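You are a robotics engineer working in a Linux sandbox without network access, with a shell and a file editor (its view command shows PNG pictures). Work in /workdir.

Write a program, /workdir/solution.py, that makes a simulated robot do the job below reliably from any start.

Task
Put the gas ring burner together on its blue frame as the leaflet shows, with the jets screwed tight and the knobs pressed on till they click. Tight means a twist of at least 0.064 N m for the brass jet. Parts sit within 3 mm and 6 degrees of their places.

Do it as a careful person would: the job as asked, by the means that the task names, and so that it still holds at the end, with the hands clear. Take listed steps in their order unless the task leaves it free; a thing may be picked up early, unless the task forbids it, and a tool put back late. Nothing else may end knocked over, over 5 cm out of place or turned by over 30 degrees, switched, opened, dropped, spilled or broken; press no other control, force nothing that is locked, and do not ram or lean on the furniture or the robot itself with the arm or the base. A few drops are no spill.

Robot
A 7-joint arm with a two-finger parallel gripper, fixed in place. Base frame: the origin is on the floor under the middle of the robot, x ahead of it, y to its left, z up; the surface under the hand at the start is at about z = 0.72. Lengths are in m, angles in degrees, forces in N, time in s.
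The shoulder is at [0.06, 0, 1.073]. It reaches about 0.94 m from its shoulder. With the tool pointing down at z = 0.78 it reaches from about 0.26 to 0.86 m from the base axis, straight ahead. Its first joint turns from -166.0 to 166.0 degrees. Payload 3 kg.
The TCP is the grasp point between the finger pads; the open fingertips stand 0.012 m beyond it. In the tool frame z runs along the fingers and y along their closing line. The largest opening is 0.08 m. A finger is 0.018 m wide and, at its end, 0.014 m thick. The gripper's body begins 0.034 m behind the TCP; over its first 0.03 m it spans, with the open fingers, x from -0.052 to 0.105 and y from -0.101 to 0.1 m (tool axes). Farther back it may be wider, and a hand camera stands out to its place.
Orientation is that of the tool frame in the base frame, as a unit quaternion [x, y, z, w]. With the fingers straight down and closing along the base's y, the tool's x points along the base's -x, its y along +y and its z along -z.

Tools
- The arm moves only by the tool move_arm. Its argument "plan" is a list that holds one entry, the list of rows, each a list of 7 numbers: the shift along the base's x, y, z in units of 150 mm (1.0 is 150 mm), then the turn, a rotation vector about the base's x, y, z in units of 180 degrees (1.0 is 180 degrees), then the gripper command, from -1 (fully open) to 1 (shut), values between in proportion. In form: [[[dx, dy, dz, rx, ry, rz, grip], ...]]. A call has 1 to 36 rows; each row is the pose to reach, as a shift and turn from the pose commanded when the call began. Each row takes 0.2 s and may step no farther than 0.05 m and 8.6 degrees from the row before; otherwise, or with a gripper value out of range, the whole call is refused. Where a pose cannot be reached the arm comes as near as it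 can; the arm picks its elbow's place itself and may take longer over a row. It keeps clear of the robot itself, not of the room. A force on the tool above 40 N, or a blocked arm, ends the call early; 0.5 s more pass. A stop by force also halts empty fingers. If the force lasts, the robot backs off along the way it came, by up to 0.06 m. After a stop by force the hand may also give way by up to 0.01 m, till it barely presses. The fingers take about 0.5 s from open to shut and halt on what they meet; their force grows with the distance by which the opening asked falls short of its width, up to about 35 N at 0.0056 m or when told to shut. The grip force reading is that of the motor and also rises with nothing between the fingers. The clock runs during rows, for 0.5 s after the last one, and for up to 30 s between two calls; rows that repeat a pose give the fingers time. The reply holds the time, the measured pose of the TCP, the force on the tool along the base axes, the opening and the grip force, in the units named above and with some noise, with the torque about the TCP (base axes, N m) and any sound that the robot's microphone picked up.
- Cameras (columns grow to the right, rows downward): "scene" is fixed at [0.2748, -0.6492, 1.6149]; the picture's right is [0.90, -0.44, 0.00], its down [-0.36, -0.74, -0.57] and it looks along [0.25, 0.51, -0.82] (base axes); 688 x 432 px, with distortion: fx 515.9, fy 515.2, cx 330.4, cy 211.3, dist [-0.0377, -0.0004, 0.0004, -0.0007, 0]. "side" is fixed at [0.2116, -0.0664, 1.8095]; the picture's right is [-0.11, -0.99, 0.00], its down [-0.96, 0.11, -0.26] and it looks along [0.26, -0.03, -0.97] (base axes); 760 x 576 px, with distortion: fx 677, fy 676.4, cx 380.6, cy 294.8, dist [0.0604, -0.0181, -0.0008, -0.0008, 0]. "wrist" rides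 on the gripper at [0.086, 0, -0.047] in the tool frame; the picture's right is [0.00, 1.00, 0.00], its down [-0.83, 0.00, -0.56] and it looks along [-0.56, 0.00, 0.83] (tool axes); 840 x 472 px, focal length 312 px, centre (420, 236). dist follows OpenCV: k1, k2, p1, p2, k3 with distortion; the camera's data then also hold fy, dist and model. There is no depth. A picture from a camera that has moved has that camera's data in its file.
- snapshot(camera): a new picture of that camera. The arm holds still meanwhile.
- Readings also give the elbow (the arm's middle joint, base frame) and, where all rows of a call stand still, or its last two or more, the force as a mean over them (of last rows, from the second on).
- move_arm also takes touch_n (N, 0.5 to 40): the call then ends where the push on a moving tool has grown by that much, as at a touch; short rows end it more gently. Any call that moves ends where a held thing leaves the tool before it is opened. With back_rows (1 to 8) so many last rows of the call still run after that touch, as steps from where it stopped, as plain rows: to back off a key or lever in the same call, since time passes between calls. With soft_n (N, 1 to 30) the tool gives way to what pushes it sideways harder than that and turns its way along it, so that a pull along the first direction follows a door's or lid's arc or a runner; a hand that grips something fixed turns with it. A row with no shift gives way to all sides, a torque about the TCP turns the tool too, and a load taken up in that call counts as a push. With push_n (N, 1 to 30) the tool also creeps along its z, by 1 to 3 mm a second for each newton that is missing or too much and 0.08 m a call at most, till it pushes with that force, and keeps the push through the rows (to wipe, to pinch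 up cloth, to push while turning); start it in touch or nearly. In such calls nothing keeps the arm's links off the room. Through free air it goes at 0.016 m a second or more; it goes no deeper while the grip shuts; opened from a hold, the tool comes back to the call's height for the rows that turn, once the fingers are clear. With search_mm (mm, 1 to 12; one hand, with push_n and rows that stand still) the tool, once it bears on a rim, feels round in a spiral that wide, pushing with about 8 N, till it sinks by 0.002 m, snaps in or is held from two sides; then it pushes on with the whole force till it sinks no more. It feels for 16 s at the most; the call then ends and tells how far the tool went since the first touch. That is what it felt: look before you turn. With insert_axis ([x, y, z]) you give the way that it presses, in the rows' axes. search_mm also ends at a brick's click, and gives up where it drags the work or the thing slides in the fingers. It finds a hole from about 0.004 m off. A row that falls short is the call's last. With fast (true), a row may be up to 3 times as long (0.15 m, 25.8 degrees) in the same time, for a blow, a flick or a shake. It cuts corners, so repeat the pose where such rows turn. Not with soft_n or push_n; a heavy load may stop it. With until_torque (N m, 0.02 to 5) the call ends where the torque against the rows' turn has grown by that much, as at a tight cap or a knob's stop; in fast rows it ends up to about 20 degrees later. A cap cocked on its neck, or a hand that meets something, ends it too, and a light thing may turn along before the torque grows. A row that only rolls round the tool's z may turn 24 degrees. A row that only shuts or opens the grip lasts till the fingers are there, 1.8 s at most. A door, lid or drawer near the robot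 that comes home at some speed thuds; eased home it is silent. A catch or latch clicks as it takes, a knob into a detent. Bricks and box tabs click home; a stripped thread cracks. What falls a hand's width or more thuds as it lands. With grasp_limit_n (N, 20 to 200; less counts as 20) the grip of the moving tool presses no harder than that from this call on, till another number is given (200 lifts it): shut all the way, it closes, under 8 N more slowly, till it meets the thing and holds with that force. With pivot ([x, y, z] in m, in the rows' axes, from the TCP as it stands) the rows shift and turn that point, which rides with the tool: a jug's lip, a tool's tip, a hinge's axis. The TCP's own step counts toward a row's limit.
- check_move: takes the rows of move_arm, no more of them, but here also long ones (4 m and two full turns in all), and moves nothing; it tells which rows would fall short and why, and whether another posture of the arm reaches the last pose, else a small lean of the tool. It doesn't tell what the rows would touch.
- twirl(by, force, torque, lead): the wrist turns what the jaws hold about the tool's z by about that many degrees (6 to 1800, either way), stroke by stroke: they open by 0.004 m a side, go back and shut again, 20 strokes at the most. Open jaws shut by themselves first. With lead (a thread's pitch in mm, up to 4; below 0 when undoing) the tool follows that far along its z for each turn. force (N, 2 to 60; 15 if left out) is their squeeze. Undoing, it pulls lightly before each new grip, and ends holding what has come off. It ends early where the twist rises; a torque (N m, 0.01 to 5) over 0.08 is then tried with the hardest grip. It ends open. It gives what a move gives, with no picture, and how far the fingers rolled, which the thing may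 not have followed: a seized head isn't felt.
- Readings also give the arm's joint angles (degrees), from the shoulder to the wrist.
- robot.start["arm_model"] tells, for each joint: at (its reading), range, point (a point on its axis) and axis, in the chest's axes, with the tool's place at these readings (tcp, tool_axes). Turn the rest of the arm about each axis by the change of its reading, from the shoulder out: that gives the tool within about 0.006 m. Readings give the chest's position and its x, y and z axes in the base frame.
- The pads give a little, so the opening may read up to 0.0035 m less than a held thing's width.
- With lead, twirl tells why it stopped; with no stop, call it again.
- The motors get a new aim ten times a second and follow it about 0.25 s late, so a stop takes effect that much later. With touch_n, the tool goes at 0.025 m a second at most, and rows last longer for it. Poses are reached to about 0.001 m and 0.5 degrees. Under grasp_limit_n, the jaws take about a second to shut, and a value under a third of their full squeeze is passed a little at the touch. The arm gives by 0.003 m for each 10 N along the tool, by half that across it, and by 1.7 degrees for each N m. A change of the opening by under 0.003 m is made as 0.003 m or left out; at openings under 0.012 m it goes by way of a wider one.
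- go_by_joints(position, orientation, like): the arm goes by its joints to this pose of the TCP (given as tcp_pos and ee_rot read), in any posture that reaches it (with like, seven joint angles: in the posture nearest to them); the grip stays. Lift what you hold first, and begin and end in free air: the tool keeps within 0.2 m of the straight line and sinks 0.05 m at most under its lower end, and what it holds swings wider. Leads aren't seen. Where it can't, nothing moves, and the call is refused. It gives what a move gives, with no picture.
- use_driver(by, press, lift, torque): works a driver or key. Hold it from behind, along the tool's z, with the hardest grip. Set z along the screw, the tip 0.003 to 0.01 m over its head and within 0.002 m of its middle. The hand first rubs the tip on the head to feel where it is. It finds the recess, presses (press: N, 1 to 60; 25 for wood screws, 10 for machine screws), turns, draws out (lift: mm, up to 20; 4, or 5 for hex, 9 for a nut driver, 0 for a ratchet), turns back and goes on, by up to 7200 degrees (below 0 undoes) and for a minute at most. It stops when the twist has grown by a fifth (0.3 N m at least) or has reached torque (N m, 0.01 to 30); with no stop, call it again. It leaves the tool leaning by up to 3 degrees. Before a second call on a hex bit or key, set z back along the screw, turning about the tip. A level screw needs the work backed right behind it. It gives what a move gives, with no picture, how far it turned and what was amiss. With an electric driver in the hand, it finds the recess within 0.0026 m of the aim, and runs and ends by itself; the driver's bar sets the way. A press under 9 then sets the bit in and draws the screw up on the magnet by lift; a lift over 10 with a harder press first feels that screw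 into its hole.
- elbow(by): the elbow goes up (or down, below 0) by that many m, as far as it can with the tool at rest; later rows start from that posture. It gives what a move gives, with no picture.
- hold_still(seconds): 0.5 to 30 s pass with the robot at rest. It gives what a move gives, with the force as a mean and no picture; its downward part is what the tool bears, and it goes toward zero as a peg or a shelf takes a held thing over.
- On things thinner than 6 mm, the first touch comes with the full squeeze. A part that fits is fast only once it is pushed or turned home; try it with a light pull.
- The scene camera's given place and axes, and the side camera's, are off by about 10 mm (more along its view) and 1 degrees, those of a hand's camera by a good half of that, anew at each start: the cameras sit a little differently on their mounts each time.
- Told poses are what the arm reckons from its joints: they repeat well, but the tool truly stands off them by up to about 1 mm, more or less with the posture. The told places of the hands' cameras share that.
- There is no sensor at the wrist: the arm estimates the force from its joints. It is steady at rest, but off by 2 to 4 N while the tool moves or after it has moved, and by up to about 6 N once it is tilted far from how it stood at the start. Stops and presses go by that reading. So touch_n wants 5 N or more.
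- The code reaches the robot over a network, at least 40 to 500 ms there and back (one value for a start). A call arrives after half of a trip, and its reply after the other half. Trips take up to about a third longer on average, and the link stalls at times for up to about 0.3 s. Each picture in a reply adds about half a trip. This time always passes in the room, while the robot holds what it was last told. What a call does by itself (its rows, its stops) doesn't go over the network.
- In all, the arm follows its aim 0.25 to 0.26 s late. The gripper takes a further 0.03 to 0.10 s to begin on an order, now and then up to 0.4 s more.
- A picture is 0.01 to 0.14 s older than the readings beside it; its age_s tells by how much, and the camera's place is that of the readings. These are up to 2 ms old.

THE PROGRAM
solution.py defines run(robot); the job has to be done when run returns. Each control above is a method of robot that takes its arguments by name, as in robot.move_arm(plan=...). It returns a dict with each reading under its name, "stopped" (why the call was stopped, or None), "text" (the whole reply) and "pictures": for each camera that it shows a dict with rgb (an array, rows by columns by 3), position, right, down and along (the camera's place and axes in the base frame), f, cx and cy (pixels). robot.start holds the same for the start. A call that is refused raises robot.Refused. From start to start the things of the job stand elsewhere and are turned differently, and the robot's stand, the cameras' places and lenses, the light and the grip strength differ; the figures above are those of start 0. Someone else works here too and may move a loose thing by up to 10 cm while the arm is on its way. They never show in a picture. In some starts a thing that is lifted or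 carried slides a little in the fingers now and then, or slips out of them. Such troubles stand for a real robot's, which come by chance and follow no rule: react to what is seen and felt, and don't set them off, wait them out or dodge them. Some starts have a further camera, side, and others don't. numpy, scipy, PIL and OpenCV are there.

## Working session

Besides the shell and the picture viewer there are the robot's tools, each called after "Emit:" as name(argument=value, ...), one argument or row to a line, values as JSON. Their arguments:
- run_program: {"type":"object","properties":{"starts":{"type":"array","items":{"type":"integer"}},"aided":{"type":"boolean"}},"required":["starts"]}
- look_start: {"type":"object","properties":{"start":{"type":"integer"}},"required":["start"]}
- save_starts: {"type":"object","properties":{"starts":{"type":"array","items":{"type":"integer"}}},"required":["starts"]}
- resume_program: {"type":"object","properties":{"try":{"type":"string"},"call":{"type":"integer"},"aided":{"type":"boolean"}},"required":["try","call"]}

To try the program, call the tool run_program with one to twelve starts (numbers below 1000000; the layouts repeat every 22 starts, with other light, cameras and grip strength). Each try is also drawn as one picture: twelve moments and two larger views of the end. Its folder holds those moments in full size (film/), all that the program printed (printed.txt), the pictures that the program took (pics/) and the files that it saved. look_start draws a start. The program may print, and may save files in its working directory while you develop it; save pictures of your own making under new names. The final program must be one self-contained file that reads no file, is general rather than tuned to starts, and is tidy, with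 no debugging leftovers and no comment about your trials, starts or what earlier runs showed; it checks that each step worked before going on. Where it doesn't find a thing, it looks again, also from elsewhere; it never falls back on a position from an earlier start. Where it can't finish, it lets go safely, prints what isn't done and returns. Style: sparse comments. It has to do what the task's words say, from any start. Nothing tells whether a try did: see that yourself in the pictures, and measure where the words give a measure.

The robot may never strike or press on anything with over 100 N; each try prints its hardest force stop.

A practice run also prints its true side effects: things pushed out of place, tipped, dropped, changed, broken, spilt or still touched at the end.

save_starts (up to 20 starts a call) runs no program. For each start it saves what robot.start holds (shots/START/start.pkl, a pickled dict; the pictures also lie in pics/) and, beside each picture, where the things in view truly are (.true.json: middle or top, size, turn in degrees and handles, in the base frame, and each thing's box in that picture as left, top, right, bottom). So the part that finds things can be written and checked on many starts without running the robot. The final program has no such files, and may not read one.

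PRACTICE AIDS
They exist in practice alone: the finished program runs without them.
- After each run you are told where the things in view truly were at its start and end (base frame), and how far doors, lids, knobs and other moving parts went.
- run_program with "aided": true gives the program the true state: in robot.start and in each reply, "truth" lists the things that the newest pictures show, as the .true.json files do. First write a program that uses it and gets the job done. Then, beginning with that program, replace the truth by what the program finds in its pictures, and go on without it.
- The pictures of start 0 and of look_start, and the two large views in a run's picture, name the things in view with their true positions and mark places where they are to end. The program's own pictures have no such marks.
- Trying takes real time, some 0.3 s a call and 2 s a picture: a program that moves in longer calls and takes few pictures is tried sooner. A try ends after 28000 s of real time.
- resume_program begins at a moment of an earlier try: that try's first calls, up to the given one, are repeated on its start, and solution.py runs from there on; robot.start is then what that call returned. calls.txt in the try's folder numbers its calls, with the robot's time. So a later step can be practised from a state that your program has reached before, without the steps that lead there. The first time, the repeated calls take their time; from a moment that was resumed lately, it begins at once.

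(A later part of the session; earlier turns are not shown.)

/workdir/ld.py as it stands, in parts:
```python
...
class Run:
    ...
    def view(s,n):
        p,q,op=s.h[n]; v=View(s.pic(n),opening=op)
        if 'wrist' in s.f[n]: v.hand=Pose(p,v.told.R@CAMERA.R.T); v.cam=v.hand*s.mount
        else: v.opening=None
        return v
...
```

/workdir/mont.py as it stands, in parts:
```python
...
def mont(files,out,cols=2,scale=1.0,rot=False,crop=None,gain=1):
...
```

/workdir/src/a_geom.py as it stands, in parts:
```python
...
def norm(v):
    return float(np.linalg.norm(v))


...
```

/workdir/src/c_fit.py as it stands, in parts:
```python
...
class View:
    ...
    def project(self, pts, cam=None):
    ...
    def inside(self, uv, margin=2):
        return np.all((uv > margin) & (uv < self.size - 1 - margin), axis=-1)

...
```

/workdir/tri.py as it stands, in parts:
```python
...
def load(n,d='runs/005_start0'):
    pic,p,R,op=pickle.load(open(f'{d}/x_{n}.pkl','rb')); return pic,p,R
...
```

```bash
cd /workdir; cat runs/011_start15/printed.txt | cut -c1-200 | head -50; grep -A1 twirl runs/011_start15/texts.txt 2>/dev/null | head; grep -A1 twirl runs/010_start8/texts.txt | cut -c1-900 | head -20; cat dev.py d1.py | head -80
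```

```text
start t 230.7 yaw 45 z 766.4 [0.6504 0.0075] None None ["stopped in row 4: the force on the tool changed by as much as was asked; the commanded pose now lies on the row's line, as far along as the too
ready t 238.1 yaw -45 z 766.2 [0.65   0.0078] None None [] [(-165.0, 0.761)] [([0.652, -0.088, 0.768], 0)]
tw 30 t 243.2 yaw -75 z 766.1 [0.65   0.0077] 30.0 1 [] [(166.0, 0.761)] [([0.652, -0.088, 0.768], 0)]
tw 60 t 249.3 yaw -135 z 766.0 [0.6505 0.0076] 60.0 1 [] [(105.0, 0.76)] [([0.652, -0.088, 0.768], 0)]
tw 90 t 268.4 yaw -105 z 765.2 [0.6504 0.0075] 90.0 2 [] [(15.0, 0.76)] [([0.652, -0.088, 0.768], 0)]
tw 90 t 281.3 yaw -135 z 764.8 [0.6501 0.0071] 90.0 2 [] [(-74.0, 0.76)] [([0.652, -0.088, 0.768], 0)]
tw 90 t 300.1 yaw -105 z 763.6 [0.6501 0.0066] 90.0 2 [] [(-165.0, 0.76)] [([0.652, -0.088, 0.768], 0)]
tw 90 t 312.4 yaw -135 z 763.4 [0.6499 0.0064] 90.0 2 [] [(106.0, 0.759)] [([0.652, -0.088, 0.768], 0)]
tw 90 t 331.5 yaw -105 z 763.9 [0.6502 0.0067] 90.0 2 [] [(16.0, 0.759)] [([0.652, -0.088, 0.768], 0)]
tw 90 t 344.4 yaw -135 z 763.5 [0.6506 0.0075] 90.0 2 [] [(-73.0, 0.759)] [([0.652, -0.088, 0.768], 0)]
tw 90 t 362.9 yaw -105 z 763.1 [0.6504 0.0076] 90.0 2 [] [(-163.0, 0.759)] [([0.652, -0.088, 0.768], 0)]
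tw 90 t 376.1 yaw -135 z 762.7 [0.6486 0.0069] 90.0 2 [] [(107.0, 0.758)] [([0.652, -0.088, 0.768], 0)]
tw 90 t 394.6 yaw -106 z 763.1 [0.6499 0.0072] 90.0 2 [] [(17.0, 0.758)] [([0.652, -0.088, 0.768], 0)]
tw 90 t 407.8 yaw -136 z 762.6 [0.6503 0.0074] 90.0 2 [] [(-72.0, 0.758)] [([0.652, -0.088, 0.768], 0)]
tw 90 t 426.7 yaw -106 z 761.7 [0.65   0.0069] 90.0 2 [] [(-161.0, 0.758)] [([0.652, -0.088, 0.768], 0)]
tw 90 t 439.8 yaw -135 z 761.5 [0.6504 0.0072] 90.0 2 [] [(110.0, 0.757)] [([0.652, -0.088, 0.768], 0)]
tw 90 t 459.0 yaw -106 z 761.0 [0.65  0.007] 90.0 2 [] [(22.0, 0.757)] [([0.652, -0.088, 0.768], 0)]
tw 90 t 471.8 yaw -135 z 761.0 [0.6494 0.0064] 90.0 2 [] [(-66.0, 0.757)] [([0.652, -0.088, 0.768], 0)]
tw 90 t 491.0 yaw -106 z 761.2 [0.649  0.0073] 90.0 2 [] [(-135.0, 0.757)] [([0.652, -0.088, 0.768], 0)]
tw 90 t 507.7 yaw -123 z 761.5 [0.6498 0.007 ] 11.0 2 ['stopped: the twist at the wrist rose to the torque asked for'] [(-153.0, 0.757)] [([0.652, -0.088, 0.768], 0)]
tq 0.08 t 521.6 yaw -67 z 761.5 [0.6497 0.0069] 2.0 2 ['stopped: the twist at the wrist rose to the torque asked for'] [(-157.0, 0.757)] [([0.652, -0.088, 0.768], 0)]
tq 0.10 t 534.1 yaw -71 z 761.0 [0.6497 0.0068] 2.0 2 ['stopped: the twist at the wrist rose to the torque asked for'] [(-162.0, 0.757)] [([0.652, -0.088, 0.768], 0)]
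tq 0.12 t 546.7 yaw -76 z 760.9 [0.6496 0.0072] 12.0 2 ['stopped: the twist at the wrist rose to the torque asked for'] [(-165.0, 0.757)] [([0.652, -0.088, 0.768], 0)]
tq 0.16 t 559.2 yaw -77 z 761.0 [0.6496 0.0067] 12.0 2 ['stopped: the twist at the wrist rose to the torque asked for'] [(-165.0, 0.757)] [([0.652, -0.088, 0.768], 0)]
tq 0.20 t 574.5 yaw -117 z 761.1 [0.6494 0.0067] 50.0 2 [] [(-165.0, 0.757)] [([0.652, -0.088, 0.768], 0)]
tq 0.25 t 584.2 yaw -110 z 761.1 [0.6495 0.0067] 50.0 1 [] [(-165.0, 0.757)] [([0.652, -0.088, 0.768], 0)]
tq 0.30 t 593.4 yaw -110 z 761.1 [0.6494 0.0067] 50.0 1 [] [(-165.0, 0.757)] [([0.652, -0.088, 0.768], 0)]
tq 0.40 t 602.8 yaw -110 z 761.1 [0.6494 0.0066] 50.0 1 [] [(-165.0, 0.757)] [([0.652, -0.088, 0.768], 0)]
tq 0.60 t 611.9 yaw -110 z 761.2 [0.6491 0.0064] 50.0 1 [] [(-165.0, 0.757)] [([0.652, -0.088, 0.768], 0)]
#56 twirl {'by': 720, 'force': 20, 'torque': 0.08, 'lead': 1.0}
   clock: 163.0 | tcp_pos: [0.6495, -0.1802, 0.7642] | ee_rot: [-0.001, 1.0, -0.003, -0.002] | ft_force: [-0.8, -0.7, 1.7] | mean force: [-0.76, -0.65, 1.77] | moment: [0.35, -0.03, -0.25] | opening: 0.0226 | grip_force: 0.2 | joint angles: [-15.1, 39.8, -1.8, 110.3, 1.7, 30.0, -18.0] | fingers rolled: 720.0 | strokes: 6
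--
#58 twirl {'by': 720, 'force': 20, 'torque': 0.08, 'lead': 1.0}
   clock: 222.4 | tcp_pos: [0.6497, -0.1803, 0.762] | ee_rot: [-0.11, 0.994, -0.006, -0.001] | ft_force: [0.4, 0.1, 0.4] | mean force: [0.31, 0.15, 0.22] | moment: [-0.03, 0.13, 0.27] | opening: 0.0226 | grip_force: 0.1 | joint angles: [-17.8, 40.1, 0.9, 110.3, -2.5, 29.6, -27.6] | fingers rolled: 692.0 | strokes: 7 | stopped: the twist at the wrist rose to the torque asked for
--
#83 twirl {'by': 720, 'force': 20, 'torque': 0.08, 'lead': 1.0}
   clock: 319.2 | tcp_pos: [0.6496, -0.2433, 0.7644] | ee_rot: [0.001, 1.0, 0.004, -0.002] | ft_force: [-0.4, 1.0, -0.5] | mean force: [-0.35, 1.02, -0.61] | moment: [0.19, 0.08, 0.3] | opening: 0.0226 | grip_force: 0.1 | joint angles: [-20.8, 42.5, -1.7, 104.8, 2.7, 33.1, -24.2] | fingers rolled: 720.0 | strokes: 6
--
#85 twirl {'by': 720, 'force': 20, 'torque': 0.08, 'lead': 1.0}
   clock: 378.8 | tcp_pos: [0.6495, -0.2431, 0.7633] | ee_rot: [-0.1, 0.995, 0.003, -0.004] | ft_force: [-2.3, 0.3, -0.2] | mean force: [-2.35, 0.24, -0.27] | moment: [0.0, -0.16, -0.03] | opening: 0.0226 | grip_force: 0.0 | joint angles: [-23.3, 42.6, 0.9, 104.6, -1.0, 33.3, -33.3] | fingers rolled: 693.0 | strokes: 7 | stopped: the twist at the wrist rose to the torque asked for
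--
#112 twirl {'by': 720, 'force': 20, 'torque': 0.08, 'lead': 1.0}
   clock: 490.7 | tcp_pos: [0.6495, -0.1168, 0.7658] | ee_rot: [-0.125, 0.992, -0.002, -0.006] | ft_force: [0.6, 1.0, -0.2] | mean force: [0.52, 1.03, -0.04] | moment: [-0.04, 0.23, 0.1] | opening: 0.0226 | grip_force: 0.1 | joint angles: [-15.2, 38.0, 3.8, 113.5, -5.7, 29.3, -21.6] | fingers rolled: 720.0 | strokes: 6
--
#114 twirl {'by': 720, 'force': 20, 'torque': 0.08, 'lead': 1.0}
   clock: 549.7 | tcp_pos: [0.6497, -0.117, 0.7634] | ee_rot: [-0.216, 0.976, -0.004, -0.005] | ft_force: [-1.2, 0.8, -0.7] | mean force: [-1.21, 0.77, -0.64] | moment: [0.08, 0.01, 0.21] | opening: 0.0226 | grip_force: 0.1 | joint angles: [-15.6, 38.3, 4.2, 113.6, -6.8, 28.7, -31.3] | fingers rolled: 701.0 | strokes: 7 | stopped: the twist at the wrist rose to the torque asked for
import sys,pickle,glob,json,os
import numpy as np, cv2
np.set_printoptions(precision=4,suppress=True,linewidth=220)
from mont import mont
def source(files):
    return ''.join(open(f).read() for f in files)
def draw(fit,out,pad=25,size=420,cols=4,gain=1.3):
    sc=fit.scene(fit.x); pts=fit.points(fit.x); ims=[]; k=0; per={}
    for (v,o,*_),uv in zip(fit.marks,pts):
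        per.setdefault(v,[]).append((uv,fit.good[k:k+len(uv)])); k+=len(uv)
    for v,l in per.items():
        ims.append(overlay(sc[v][0],np.vstack([a for a,b in l]),np.concatenate([b for a,b in l]),pad,size,gain))
    if out: mont(ims,out,min(cols,len(ims)))
    return ims
def overlay(view,uv,good=None,pad=25,size=420,gain=1.3):
    if good is None: good=np.ones(len(uv),bool)
    lo=np.maximum(uv.min(0)-pad,0).astype(int); hi=np.minimum(uv.max(0)+pad,view.size).astype(int)
    s=size/max(hi-lo); im=(np.clip(view.rgb[lo[1]:hi[1],lo[0]:hi[0],::-1],0,1)**(1/gain)*255).astype(np.uint8)
    im=np.ascontiguousarray(cv2.resize(im,None,fx=s,fy=s,interpolation=cv2.INTER_CUBIC))
    for p,g in zip(uv,good):
        q=((p-lo+.5)*s-.5); cv2.circle(im,(int(q[0]*8),int(q[1]*8)),8,(0,255,0) if g else (0,0,255),-1,cv2.LINE_AA,3)
    return im
from ld import *
import time
K = {'air sleeve': SLEEVE, 'outer burner ring': RING, 'inner burner head': HEAD, 'large brass crown': LARGE_CROWN, 'small brass crown': SMALL_CROWN, 'pan support': SUPPORT, 'brass jet': JET, 'red valve knob': KNOB}
class FakeArm: chain=None; opening=.08
def setup(name):
    r=Run(name); bench=Bench(FakeArm()); eyes=Eyes(FakeArm(),bench); eyes.mount=r.mount
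    for l in open(r.d+'/printed.txt'):
        if l.startswith('FRAME'): x=eval(l[5:]); bench.frame=Thing(FRAME,Pose(x[:3],rz(x[3])))
        if l.startswith('LEAFLET'): x=eval(l[7:l.index(']')+1]); L=Thing(LEAFLET,Pose(x[:3],rz(x[3])))
    bench.things=[bench.frame,L]
    views=[r.view(n) for n in sorted(r.h)[1:9]]
    n=int(r.d.split('start')[-1]); tr={}
    for f in glob.glob(f'shots/{n}/pics/*.true.json'):
        for t in json.load(open(f))['things']: tr[(t['name'],tuple(t['centre']))]=t
    return r,bench,eyes,views,list(tr.values())
if __name__=='__main__':
    for name in sys.argv[1:]:
        r,bench,eyes,views,truth=setup(name)
        t0=time.time()
        chart=Chart(bench.frame.pose,*WORKTOP,2)
        hidden=[a|blot(v,[h for t in bench.things for h in t.hulls()]) for v,a in zip(views,finger_blots(views))]
        ims=[]
        for nm,h in [('brass',10),('dark',22),('red',15),('level',36),('busy',15)]:
            val,cnt=chart.lay(views,nm,h,hidden)
            if nm=='level': val=np.exp(val)*(cnt>0)
            ims.append(cv2.cvtColor((np.clip(val,0,1)*255).astype(np.uint8)[::-1,::-1],cv2.COLOR_GRAY2BGR))
        ims.append(cv2.cvtColor((cnt*30).astype(np.uint8)[::-1,::-1],cv2.COLOR_GRAY2BGR))
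        print(time.time()-t0,len(truth))
        mont(ims,'v/m.png',3,1)
```

```bash
cd /workdir; for s in 2 7 11 12 15; do echo == $s; grep -n "left the tool\|Trying\|MOVED\|Not fin" runs/010_start$s/log.txt runs/010_start$s/texts.txt | cut -c1-420; done; grep -B3 -A1 "left the tool" runs/010_start11/texts.txt | cut -c1-330
```

```text
== 2
runs/010_start2/log.txt:28:MOVED #23 brass jet [[0.466, -0.262, 0.727]] -> [0.476, -0.347, 0.727] 90
runs/010_start2/log.txt:30:Trying again: the fingers did not get hold of the jet
runs/010_start2/log.txt:33:Trying again: the jet is not where it was
runs/010_start2/log.txt:167:Trying again: the knob did not come up: stopped in row 5: the held thing left the tool; the commanded pose is now the measured one
runs/010_start2/log.txt:172:Trying again: the arm was stopped: stopped in row 6: the held thing left the tool; the commanded pose is now the measured one
runs/010_start2/texts.txt:608:   clock: 891.6 | tcp_pos: [0.429, 0.1989, 0.7664] | ee_rot: [-0.379, 0.925, 0.001, 0.0] | ft_force: [-0.3, 1.0, -2.3] | mean force: [-0.62, 1.03, -1.91] | moment: [-0.14, 0.15, -0.19] | opening: 0.0 | grip_force: 33.9 | joint angles: [11.9, 21.5, 11.5, 149.3, -23.3, 10.5, 0.9] | stopped in row 5: the held thing left the tool; the commanded pose is now the measured one
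runs/010_start2/texts.txt:630:   clock: 910.6 | tcp_pos: [0.4826, 0.1392, 0.8202] | ee_rot: [-0.325, 0.946, 0.003, 0.0] | ft_force: [-1.1, 0.8, -2.1] | moment: [0.01, 0.01, 0.1] | opening: 0.0 | grip_force: 34.3 | joint angles: [5.0, 13.4, 11.8, 147.5, -7.1, 19.6, -14.7] | stopped in row 6: the held thing left the tool; the commanded pose is now the measured one
== 7
runs/010_start7/log.txt:126:Trying again: the small crown sits badly in the fingers
== 11
runs/010_start11/log.txt:127:Trying again: the pan support did not come up: stopped in row 5: the held thing left the tool; the commanded pose is now the measured one
runs/010_start11/log.txt:147:Trying again: no free way
runs/010_start11/log.txt:148:Not finished: the arm was stopped: stopped in row 8: the held thing left the tool; the commanded pose is now the measured one
runs/010_start11/texts.txt:462:   clock: 751.1 | tcp_pos: [0.7251, -0.411, 0.8291] | ee_rot: [0.027, 1.0, 0.003, 0.001] | ft_force: [0.8, 1.3, -0.8] | mean force: [1.25, 0.67, -1.19] | moment: [-0.17, 0.02, -0.05] | opening: 0.0 | grip_force: 27.4 | joint angles: [-31.5, 61.9, -0.6, 56.9, 0.9, 61.2, -29.0] | stopped in row 5: the held thing left the tool; the commanded pose is now the measured one
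runs/010_start11/texts.txt:542:   clock: 831.2 | tcp_pos: [0.6178, -0.4926, 0.8491] | ee_rot: [0.888, 0.29, 0.341, -0.108] | ft_force: [-0.1, 0.1, -1.6] | moment: [0.02, -0.12, 0.08] | opening: 0.0 | grip_force: 27.1 | joint angles: [-46.7, 51.5, -3.9, 77.3, 53.9, 60.7, 63.0] | stopped in row 8: the held thing left the tool; the commanded pose is now the measured one
== 12
== 15
runs/010_start15/log.txt:44:MOVED #68 pan support [[0.652, -0.088, 0.768]] -> [0.645, -0.093, 0.766] 13
runs/010_start15/log.txt:133:Trying again: the pan support is not where it was
runs/010_start15/log.txt:154:Trying again: no pan support is to be seen
runs/010_start15/log.txt:168:Trying again: no pan support is to be seen
runs/010_start15/log.txt:182:Trying again: no pan support is to be seen
runs/010_start15/log.txt:196:Trying again: no pan support is to be seen
runs/010_start15/log.txt:209:Not finished: the pan support could not be mounted
#230 move_arm {'plan': 1}
   clock: 749.3 | tcp_pos: [0.7247, -0.4107, 0.7988] | ee_rot: [0.027, 1.0, 0.003, 0.001] | ft_force: [1.0, 1.0, -1.3] | mean force: [0.95, 0.95, -1.29] | moment: [-0.17, 0.07, 0.03] | opening: 0.0081 | grip_force: 35.3 | joint angles: [-31.5, 65.0, -0.5, 55.8, 0.9, 59.2, -29.0]
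#231 move_arm {'plan': 5}
   clock: 751.1 | tcp_pos: [0.7251, -0.411, 0.8291] | ee_rot: [0.027, 1.0, 0.003, 0.001] | ft_force: [0.8, 1.3, -0.8] | mean force: [1.25, 0.67, -1.19] | moment: [-0.17, 0.02, -0.05] | opening: 0.0 | grip_force: 27.4 | joint angles: [-31.5, 61.9, -0.6, 56.9, 0.9, 61.2, -29.0] | stopped in row 5: the held thing left the tool; the
#232 move_arm {'plan': 14}
--
#270 move_arm {'plan': 5}
   clock: 828.8 | tcp_pos: [0.7149, -0.4977, 0.8315] | ee_rot: [0.933, -0.027, 0.358, 0.01] | ft_force: [0.6, 0.0, -3.0] | mean force: [0.68, -0.25, -2.56] | moment: [-0.14, -0.13, -0.02] | opening: 0.0081 | grip_force: 35.4 | joint angles: [-34.6, 58.1, -4.9, 72.6, 67.1, 27.7, 91.7]
#271 move_arm {'plan': 21}
   clock: 831.2 | tcp_pos: [0.6178, -0.4926, 0.8491] | ee_rot: [0.888, 0.29, 0.341, -0.108] | ft_force: [-0.1, 0.1, -1.6] | moment: [0.02, -0.12, 0.08] | opening: 0.0 | grip_force: 27.1 | joint angles: [-46.7, 51.5, -3.9, 77.3, 53.9, 60.7, 63.0] | stopped in row 8: the held thing left the tool; the commanded pose is now the meas
```

```bash
cd /workdir; cat runs/010_start12/log.txt | cut -c1-200 | sed -n 18,140p
```

```text
  found air sleeve [ 0.535 -0.439  0.72 ] 0 share 0.87 n 269 err 0.40 True
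  found air sleeve [ 0.425 -0.181  0.72 ] 0 share 0.91 n 498 err 0.42 True
  found jet [ 0.406 -0.329  0.727] 153 share 1.00 n 60 err 0.24 True
  found jet [ 0.469 -0.066  0.727] -68 share 1.00 n 152 err 0.36 True
  found jet [ 0.428 -0.228  0.727] -84 share 1.00 n 95 err 0.27 True
[31 s, call 18] jet
  inspect jet [0.4 0.2 0. ] share 1.00 n 54 err 0.39 pic 21 TRUE [-0.3 -0.3  0.1] tilt 90/90
  shut 14.7 of 15.2 tilt -20 cost 2.1 grip 32.7 off [ 0.2 -0.4  0.2]
  held [-0.3  0.1 -0.  -0.  -0.  -0. ] 0.59/0.55 [ 2.1  0.  -2.  -0.  -1.   0.2] 1.00/0.24 pic 28 TRUE [-0.5 -0.4  0.8] tilt 23/22
  inspect jet [ 0.3 -0.6  0. ] share 1.00 n 54 err 0.25 pic 33 TRUE [-0.6  0.4 -0.7] tilt 0/0
  shut 13.2 of 13.5 tilt 0 cost 0.1 grip 31.8 off [ 0.7 -0.4  0.4]
  held [-0.5  0.  -0.1  0.   0.  -0. ] 1.00/0.49 [ 0.3  0.  -0.6  0.  -0.5 -0.1] 1.00/0.30 pic 39 TRUE [-0.1  0.3 -0.3] tilt 0/0
  frame [-0.13  0.2   0.06  0.05] 0.91 762
  down 4.3 True [ 0.8 -1.1  1.8]
  twirl #42 F [0.1, 0.1, -1.1] op 0.0224 ['mean force: [0.0, 0.01, -1.18]', 'fingers rolled: 720.0', 'strokes: 6']
  twirl #44 F [0.4, -0.7, -0.3] op 0.0224 ['mean force: [0.31, -0.66, -0.25]', 'fingers rolled: 701.0', 'strokes: 7', 'stopped: the twist at the wrist rose to the torque asked for']
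  placed [-0.1  0.2  0.7] 1.00 60 pic 46 TRUE [0.  0.8 0.3] tilt 0/0
[195 s, call 46] jet
  inspect jet [ 0.5 -0.2  0. ] share 1.00 n 48 err 0.50 pic 49 TRUE [-0.8  0.9  0.1] tilt 90/90
  shut 14.7 of 15.2 tilt -25 cost 2.7 grip 32.2 off [-0.   0.7 -0.1]
  held [-0.3  0.1 -0.  -0.  -0.1 -0.1] 0.75/0.53 [ 2.   0.  -2.  -0.4  0.8 -0.1] 0.94/0.25 pic 56 TRUE [-0.1 -0.3  0.5] tilt 17/17
  inspect jet [ 1.8 -2.8  0. ] share 1.00 n 55 err 0.24 pic 61 TRUE [-0.8  0.2 -0.7] tilt 0/0
  shut 13.2 of 13.5 tilt 0 cost 0.3 grip 31.7 off [ 0.3  0.2 -0. ]
  held [-0.1 -0.  -0.1 -0.   0.  -0. ] 0.94/0.49 [ 0.8  0.  -0.7 -0.1 -0.6  0. ] 1.00/0.32 pic 67 TRUE [-0.3  0.2  0.3] tilt 0/0
  frame [-0.1   0.22  0.12  0.08] 0.82 547
  down 4.0 True [ 0.4 -0.5 -0.2]
  twirl #70 F [-0.3, 0.2, 0.6] op 0.0224 ['mean force: [-0.32, 0.2, 0.77]', 'fingers rolled: 720.0', 'strokes: 5']
  twirl #72 F [0.0, -0.2, -0.7] op 0.0224 ['mean force: [0.08, -0.13, -0.8]', 'fingers rolled: 688.0', 'strokes: 6', 'stopped: the twist at the wrist rose to the torque asked for']
  placed [-0.1  0.1 -0.1] 1.00 57 pic 74 TRUE [-0.8 -0.2  0.3] tilt 0/0
[341 s, call 74] jet
  inspect jet [-0.2  0.8  0. ] share 1.00 n 61 err 0.18 pic 77 TRUE [-0.7  0.5  0.1] tilt 90/90
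  shut 14.7 of 15.2 tilt 45 cost 2.9 grip 32.1 off [0.2 0.6 0. ]
  held [ 0.1 -0.1  0.   0.   0.   0. ] 0.90/0.37 [ 0.4 -0.  -0.1  0.1 -0.7  0.1] 0.89/0.36 pic 85 TRUE [-1.2 -0.2  0.1] tilt 26/25
  inspect jet [-1.   1.2  0. ] share 1.00 n 54 err 0.32 pic 90 TRUE [-0.1  0.4 -0.7] tilt 0/0
  shut 13.2 of 13.5 tilt 0 cost 0.1 grip 32.2 off [ 0.2  0.3 -0.4]
  held [-0.4  0.  -0.1  0.   0.  -0. ] 0.94/0.53 [ 0.4  0.  -0.7  0.  -0.1 -0.1] 1.00/0.37 pic 96 TRUE [-0.4 -0.2  0.3] tilt 0/1
  frame [-0.08  0.46  0.19  0.06] 0.88 631
  down 4.1 True [0.8 0.  0.5]
  twirl #99 F [1.4, 0.6, -1.5] op 0.0224 ['mean force: [1.39, 0.5, -1.53]', 'fingers rolled: 720.0', 'strokes: 6']
  twirl #101 F [-0.5, -1.9, -2.4] op 0.0224 ['mean force: [-0.4, -1.85, -2.37]', 'fingers rolled: 693.0', 'strokes: 7', 'stopped: the twist at the wrist rose to the torque asked for']
  placed [-0.2  0.2  0.5] 1.00 59 pic 103 TRUE [-0.3 -0.1  0.3] tilt 0/0
[503 s, call 103] air sleeve
  inspect air sleeve [-0.1 -0.   0. ] share 0.90 n 180 err 0.39 pic 105 TRUE [-0.4 -0.2 -0.1] tilt 0/0
  shut 24.9 of 25.0 tilt 0 cost 0.1 grip 32.1 off [-0.   0.3 -0.2]
  held [-0.2 -0.  -0.  -0.   0.  -0. ] 0.96/0.32 [-1.4 -0.1  0.1 -0.1  2.9  0. ] 0.77/0.47 pic 111 TRUE [-0.6 -0.1 -0.2] tilt 1/0
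  frame [-0.03  0.42  0.1   0.06] 0.94 667
  down -0.4 True [ 0.  -0.5  0.7]
  placed [0.1 0.2 0.7] 0.97 206 pic 116 TRUE [-0.3 -0.1 -0.1] tilt 0/0
[522 s, call 116] air sleeve
  inspect air sleeve [-0.3 -0.5  0. ] share 0.95 n 189 err 0.45 pic 118 TRUE [-0.4  0.  -0.1] tilt 0/0
  shut 25.1 of 25.0 tilt 0 cost 0.2 grip 31.2 off [ 0.5 -0.4  0.4]
  held [ 0.1 -0.   0.   0.   0.1 -0. ] 0.96/0.39 [-1.  -0.1  0.2 -0.   3.  -0. ] 0.78/0.51 pic 124 TRUE [-0.6  0.6  0.4] tilt 0/0
  frame [ 0.06  0.07  0.06 -0.01] 0.91 590
  down -0.1 True [ 0.3 -0.4  1.2]
  placed [-0.2  0.1  0.4] 0.98 181 pic 129 TRUE [-0.4 -0.  -0.1] tilt 0/0
[544 s, call 129] air sleeve
  inspect air sleeve [-0.2 -0.2  0. ] share 0.91 n 182 err 0.46 pic 131 TRUE [-0.6  0.4 -0.1] tilt 0/0
  shut 24.2 of 25.0 tilt 0 cost 0.1 grip 32.0 off [ 0.2 -0.3  0.6]
  held [-0.1 -0.  -0.   0.   0.2 -0. ] 0.97/0.37 [-1.3 -0.   0.2  0.1  3.2 -0. ] 0.77/0.49 pic 137 TRUE [-0.2 -0.1  0.1] tilt 0/0
  frame [-0.36  0.11  0.05  0.03] 0.85 409
  down -0.1 True [ 0.8  0.4 -0.3]
  placed [-0.1  0.   0.2] 0.97 206 pic 142 TRUE [-0.3 -0.1 -0.1] tilt 0/0
[566 s, call 142] outer ring
  bosses 0.0 -0.73 next -0.02 n 22
  ring 0.98 pic 149 TRUE [-0.3  0.2 -0.1] tilt 0/0 yaw -0
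  inspect outer ring [-0.2  0.1  0. ] share 0.98 n 414 err 0.21 pic 151 TRUE [ 0.2  0.1 -0.1] tilt 0/0 yaw -0
  shut 34.8 of 34.0 tilt 0 cost 0.1 grip 31.3 off [0.1 0.3 0.3]
  held [ 0.  -0.3 -0.2 -0.1 -0.  -0.1] 0.94/0.32 [ 0.4 -0.3 -0.3  0.  -0.1  0.2] 0.94/0.24 pic 157 TRUE [-0.1 -0.1  0.4] tilt 0/0 yaw -1
  frame [-0.11  0.33  0.03  0.02] 0.86 230
  down 0.6 True [-0.6 -1.  -4.6]
  placed [ 0.4 -0.3  0.4] 0.77 315 pic 162 TRUE [-0.3 -0.1 -0.1] tilt 0/0 yaw -1
[596 s, call 162] inner head
  inspect inner head [ 0.2 -0.   0. ] share 1.00 n 185 err 0.21 pic 164 TRUE [-0.2 -0.  -0.1] tilt 0/0
  shut 55.7 of 56.0 tilt 0 cost 0.5 grip 31.9 off [0.2 0.2 0.2]
  held [ 0.3  0.1  0.2 -0.   0.9  0. ] 0.71/0.56 [ 0.8  0.  -1.   0.2 -2.1 -0.1] 0.62/0.43 pic 170 TRUE [-0.1  0.3 -0.4] tilt 0/0
  frame [-0.02  0.27  0.07  0.09] 0.95 303
  down -0.0 True [ 0.9  0.7 -0.6]
  placed [ 0.   0.1 -4.4] 0.38 71 pic 175 TRUE [-0.3 -0.1 -0.1] tilt 0/0
[616 s, call 175] small crown
  inspect small crown [-0.1 -0.2  0. ] share 0.99 n 155 err 0.36 pic 177 TRUE [-1.   0.  -0.4] tilt 0/0
  shut 46.9 of 47.6 tilt -10 cost 1.6 grip 31.8 off [-0.1  0.1 -0. ]
  held [-1.1 -0.1 -0.1 -0.  -0.1  0.1] 0.92/0.38 [-1.  -0.1 -0.3 -0.1  0.2  0.1] 0.91/0.32 pic 183 TRUE [-0.3  0.3  0.4] tilt 0/0
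  frame [-0.06  0.2   0.01  0.08] 0.93 258
  down 0.5 True [0.2 0.1 0.5]
  placed [ 0.   0.  -1.6] 0.62 96 pic 188 TRUE [-1.3  0.1 -0.4] tilt 0/0
[640 s, call 188] large crown
  inspect large crown [ 0.1 -0.   0. ] share 0.68 n 305 err 0.61 pic 190 TRUE [-0.9 -0.1 -0.6] tilt 0/0
  shut 25.5 of 25.0 tilt 0 cost 0.5 grip 31.6 off [ 0.  -0.3 -0.7]
  held [-0.3 -0.1  0.   0.1  0.2  0.4] 0.57/0.57 [-0.8  0.   0.2  0.2 -0.4 -0.2] 0.62/0.58 pic 196 TRUE [-0.7 -0.9 -1. ] tilt 0/0
  frame [0.12 0.1  0.02 0.02] 0.90 227
  down 0.3 True [ 0.5 -0.8 -2.6]
  placed [-0.2 -0.2 -0.2] 0.45 97 pic 201 TRUE [ 0.7 -0.2 -0.6] tilt 0/0
[662 s, call 201] pan support
  inspect pan support [-0.1 -0.2  0. ] share 0.85 n 115 err 0.41 pic 203 TRUE [ 0.1  0.6 -0.1] tilt 0/0 yaw 0
  shut 7.9 of 8.0 tilt 0 cost 0.4 grip 32.5 off [ 0.  -0.7  0.5]
  held [-0.1 -0.  -0.   0.  -0.2 -0.2] 0.85/0.46 [-1.8 -0.   0.6  0.3 -1.9 -0.8] 0.98/0.33 pic 209 TRUE [-0.1 -0.2 -0.1] tilt 0/0 yaw 0
  frame [-0.04  0.07  0.    0.01] 1.00 39
  down 19.1 True [0.2 0.7 0.6]
  ~212 ['the tool went since the first touch: [0.0015, 0.0027, -0.0197]']
  search #212 F [-1.2, 0.8, -0.8] op 0.0079 ['mean force: [-0.26, 0.15, 4.36]', 'the tool went since the first touch: [0.0015, 0.0027, -0.0197]', 'stopped in row 3: it sank and bears again, or is held
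  felt -0.6 [ 2.1  2.3 -0.6]
  placed [-0.  -0.   0.3] 0.89 82 pic 215 TRUE [ 0.4  0.7 -0.1] tilt 0/0 yaw -0
[686 s, call 215] pan support
  inspect pan support [ 0.2 -0.   0. ] share 0.82 n 113 err 0.39 pic 217 TRUE [-0.3  0.2 -0.1] tilt 0/0 yaw -0
  shut 7.9 of 8.0 tilt 0 cost 0.6 grip 31.7 off [0.4 0.1 0.4]
  held [ 0.4 -0.  -0.   0.  -0.3 -0.2] 0.82/0.40 [-2.5 -0.1  1.2  0.4 -3.2 -1.4] 0.92/0.39 pic 223 TRUE [-0.9 -0.8 -0.5] tilt 0/0 yaw 0
  frame [-0.    0.12  0.    0.02] 1.00 36
  down 0.0 False [-0.3 -0.3  3.7]
  placed [-0.1  0.   0.1] 0.91 84 pic 228 TRUE [-0.7  0.3 -0.1] tilt 0/0 yaw -0
[705 s, call 228] pan support
  inspect pan support [-0.1  0.1  0. ] share 0.84 n 115 err 0.42 pic 230 TRUE [ 0.2 -0.3 -0.1] tilt 0/0 yaw 0
  shut 7.9 of 8.0 tilt 0 cost 1.2 grip 32.1 off [ 0.4 -0.  -0.2]
  held [-0.3 -0.  -0.1  0.   0.2 -0.2] 0.91/0.42 [-1.5 -0.   0.3  0.2 -1.1 -0.7] 0.99/0.33 pic 237 TRUE [0.6 0.2 0. ] tilt 0/0 yaw 0
  frame [-0.01  0.13  0.   -0.02] 0.92 274
  down 0.1 True [-0.9 -0.7 -0.7]
  placed [0.4 0.4 0.4] 0.90 82 pic 242 TRUE [ 0.1  0.3 -0.1] tilt 0/0 yaw -0
[728 s, call 242] pan support
  inspect pan support [-0.1  0.2  0. ] share 0.80 n 114 err 0.44 pic 245 TRUE [-0.7  0.2 -0.1] tilt 0/0 yaw 0
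  shut 7.9 of 8.0 tilt 10 cost 3.3 grip 32.4 off [0.1 0.  0.3]
  held [-0.5 -0.  -0.1 -0.   0.  -0.2] 0.93/0.38 [ 0.8  0.1 -0.9 -0.1  1.5  0.2] 0.98/0.22 pic 252 TRUE [-0.2 -0.2 -0.4] tilt 0/0 yaw 1
  frame [-0.06  0.07  0.02  0.01] 0.95 323
  down 0.2 True [-0.8  0.3 -0.3]
  placed [-0.   0.2 -1.5] 0.84 71 pic 257 TRUE [-1.  -0.1 -0.1] tilt 0/0 yaw -0
```

```bash
cd /workdir; grep -h "gone?" runs/010_*/log.txt runs/009*/log.txt | sort | uniq -c | sort -rn | head -40; grep -h "inspect" runs/010_*/log.txt | awk '{for(i=1;i<=NF;i++) if($i=="share") print $2,$3,$(i+1)}' | sed 's/\[.* / /' | sort -k1,2 | awk '{k=$1" "$2; if(NF==2){k=$1}; v=$NF; if(!(k in m)||v<m[k])m[k]=v; n[k]++} END{for(k in m)print k,m[k],n[k]}'; grep -h -A1 "push_n': 30" runs/010_*/texts.txt | grep clock | cut -d'|' -f4,5,9- | cut -c1-400; cat s1.py
```

```text
      1   gone? pan support 0.33 43 sight 3.0
      1   gone? pan support 0.27 56 sight 5.1
      1   gone? pan support 0.12 22 sight 5.5
      1   gone? air sleeve 0.35 58 sight 3.9
air sleeve 0.70 19
small crown 0.94 6
inner head 1.00 5
jet 0.00 41
large crown 0.66 5
knob 0.76 8
outer ring 0.90 9
pan support 0.31 23
 ft_force: [-0.3, -0.4, -1.9] | mean force: [0.46, 1.69, 7.45] | joint angles: [-29.3, 27.6, 15.5, 135.3, 82.7, 3.5, -113.9] | the tool went since the first touch: [0.0002, 0.0, -0.0011] | heard: snap | stopped in row 3: it sank and bears again, or is held from two sides; the commanded pose is now the measured one
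 ft_force: [1.3, -0.1, 1.8] | mean force: [-0.91, 0.34, 9.76] | joint angles: [-2.2, 24.5, -7.3, 140.7, 11.2, 15.3, -34.3] | the tool went since the first touch: [0.0004, 0.0002, -0.0012] | heard: snap | stopped in row 3: it sank and bears again, or is held from two sides; the commanded pose is now the measured one
 ft_force: [1.1, -0.7, -3.7] | mean force: [-1.26, 0.95, 7.15] | joint angles: [-24.9, 27.8, -0.2, 133.6, -0.5, 18.3, -9.4] | the tool went since the first touch: [-0.0003, 0.0003, -0.0011] | heard: snap | stopped in row 3: it sank and bears again, or is held from two sides; the commanded pose is now the measured one
 ft_force: [-1.0, -0.4, 1.1] | mean force: [-1.3, 1.86, 7.07] | joint angles: [-16.7, 25.2, -0.4, 138.9, 2.6, 15.5, -33.9] | the tool went since the first touch: [-0.0003, 0.0002, -0.0012] | heard: snap | stopped in row 3: it sank and bears again, or is held from two sides; the commanded pose is now the measured one
 ft_force: [0.0, -2.4, 0.9] | mean force: [-0.76, -1.6, 8.6] | joint angles: [31.5, 34.3, -8.6, 120.8, 11.7, 25.1, -15.7] | the tool went since the first touch: [-0.0004, -0.0003, -0.0011] | heard: snap | stopped in row 3: it sank and bears again, or is held from two sides; the commanded pose is now the measured one
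 ft_force: [0.3, -1.2, -1.7] | mean force: [-1.39, -2.69, 8.72] | joint angles: [31.3, 31.4, -2.0, 125.9, 3.2, 22.5, -33.4] | the tool went since the first touch: [-0.0002, -0.0004, -0.0011] | heard: snap | stopped in row 3: it sank and bears again, or is held from two sides; the commanded pose is now the measured one
from ld import *
r=Run('009_start0'); ims=[]
for n,c in ((126,(0.399,-0.197,.72)),(139,(0.398,-0.26,.72)),(152,(0.409,-0.386,.72)),(111,(0.409,-0.386,.72)),(183,(.65,-.18,.742)),(47,(0.399,-0.197,.72))):
    v=r.view(n); a,z=np.meshgrid(np.radians(np.arange(0,360,1.0)),np.linspace(.036,0,166))
    P=np.stack([.0125*np.cos(a),.0125*np.sin(a),z],-1)+np.array(c)-[0,.0008,0]
    im=v.sample(v.rgb,v.project(P)); N=np.stack([np.cos(a),np.sin(a),0*a],-1)
    im[np.sum((v.cam.p-P)*N,-1)<0]=0
    im=(np.clip(im*1.5,0,1)*255).astype(np.uint8)[...,::-1].copy()
    for k in range(0,37,6): cv2.putText(im,str(k),(0,int(165-k*165/36)),0,.35,(0,255,255))
    ims.append(im)
    uv=v.project(np.array(c)+[0,0,.018]).astype(int); f=cv2.imread(r.f[n]); f=cv2.copyMakeBorder(f,60,60,60,60,0)
    ims.append(cv2.resize(f[uv[1]:uv[1]+120,uv[0]:uv[0]+120],(166,166)))
cv2.imwrite('v/m.png',cv2.resize(np.vstack([np.hstack(ims[i:i+4]) for i in (0,4,8)]),None,fx=1.4,fy=1.4))
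```

```bash
cd /workdir; cat > s1.py <<'E'
from ld import *
ims=[]
for run,ns in (('009_start0',None),('010_start12',None),('010_start7',None)):
    r=Run(run); T=json.load(open(r.d+'/truths.json')); got=[]
    for n,ts in T.items():
        n=int(n)
        if not ts or n not in r.f: continue
        v=r.view(n)
        for t in ts:
            if t['name']==sys.argv[1]:
                c=np.array(t['centre']); d=norm(c-v.cam.p); uv=v.project(c)
                el=np.degrees(np.arcsin((v.cam.p-c)[2]/d))
                if v.inside(uv,60) and (c-v.cam.p)@v.cam.R[:,2]>0.03: got.append((d/np.cos(np.radians(el)),n,uv,d))
    got.sort(key=lambda g:g[0]); seen=set()
    for _,n,uv,d in got:
        if n in seen or len(seen)>=6: continue
        seen.add(n); h=int(312*.028/d); f=cv2.copyMakeBorder(cv2.imread(r.f[n]),h,h,h,h,0); u=uv.astype(int)
        ims.append(cv2.resize(f[u[1]:u[1]+2*h,u[0]:u[0]+2*h],(240,240),interpolation=cv2.INTER_CUBIC))
mont(ims,'v/m.png',6,1,gain=1.2)
E
python s1.py 'air sleeve'; cp v/m.png v/m1.png; python s1.py 'red valve knob'
```

```text
(no output)
```

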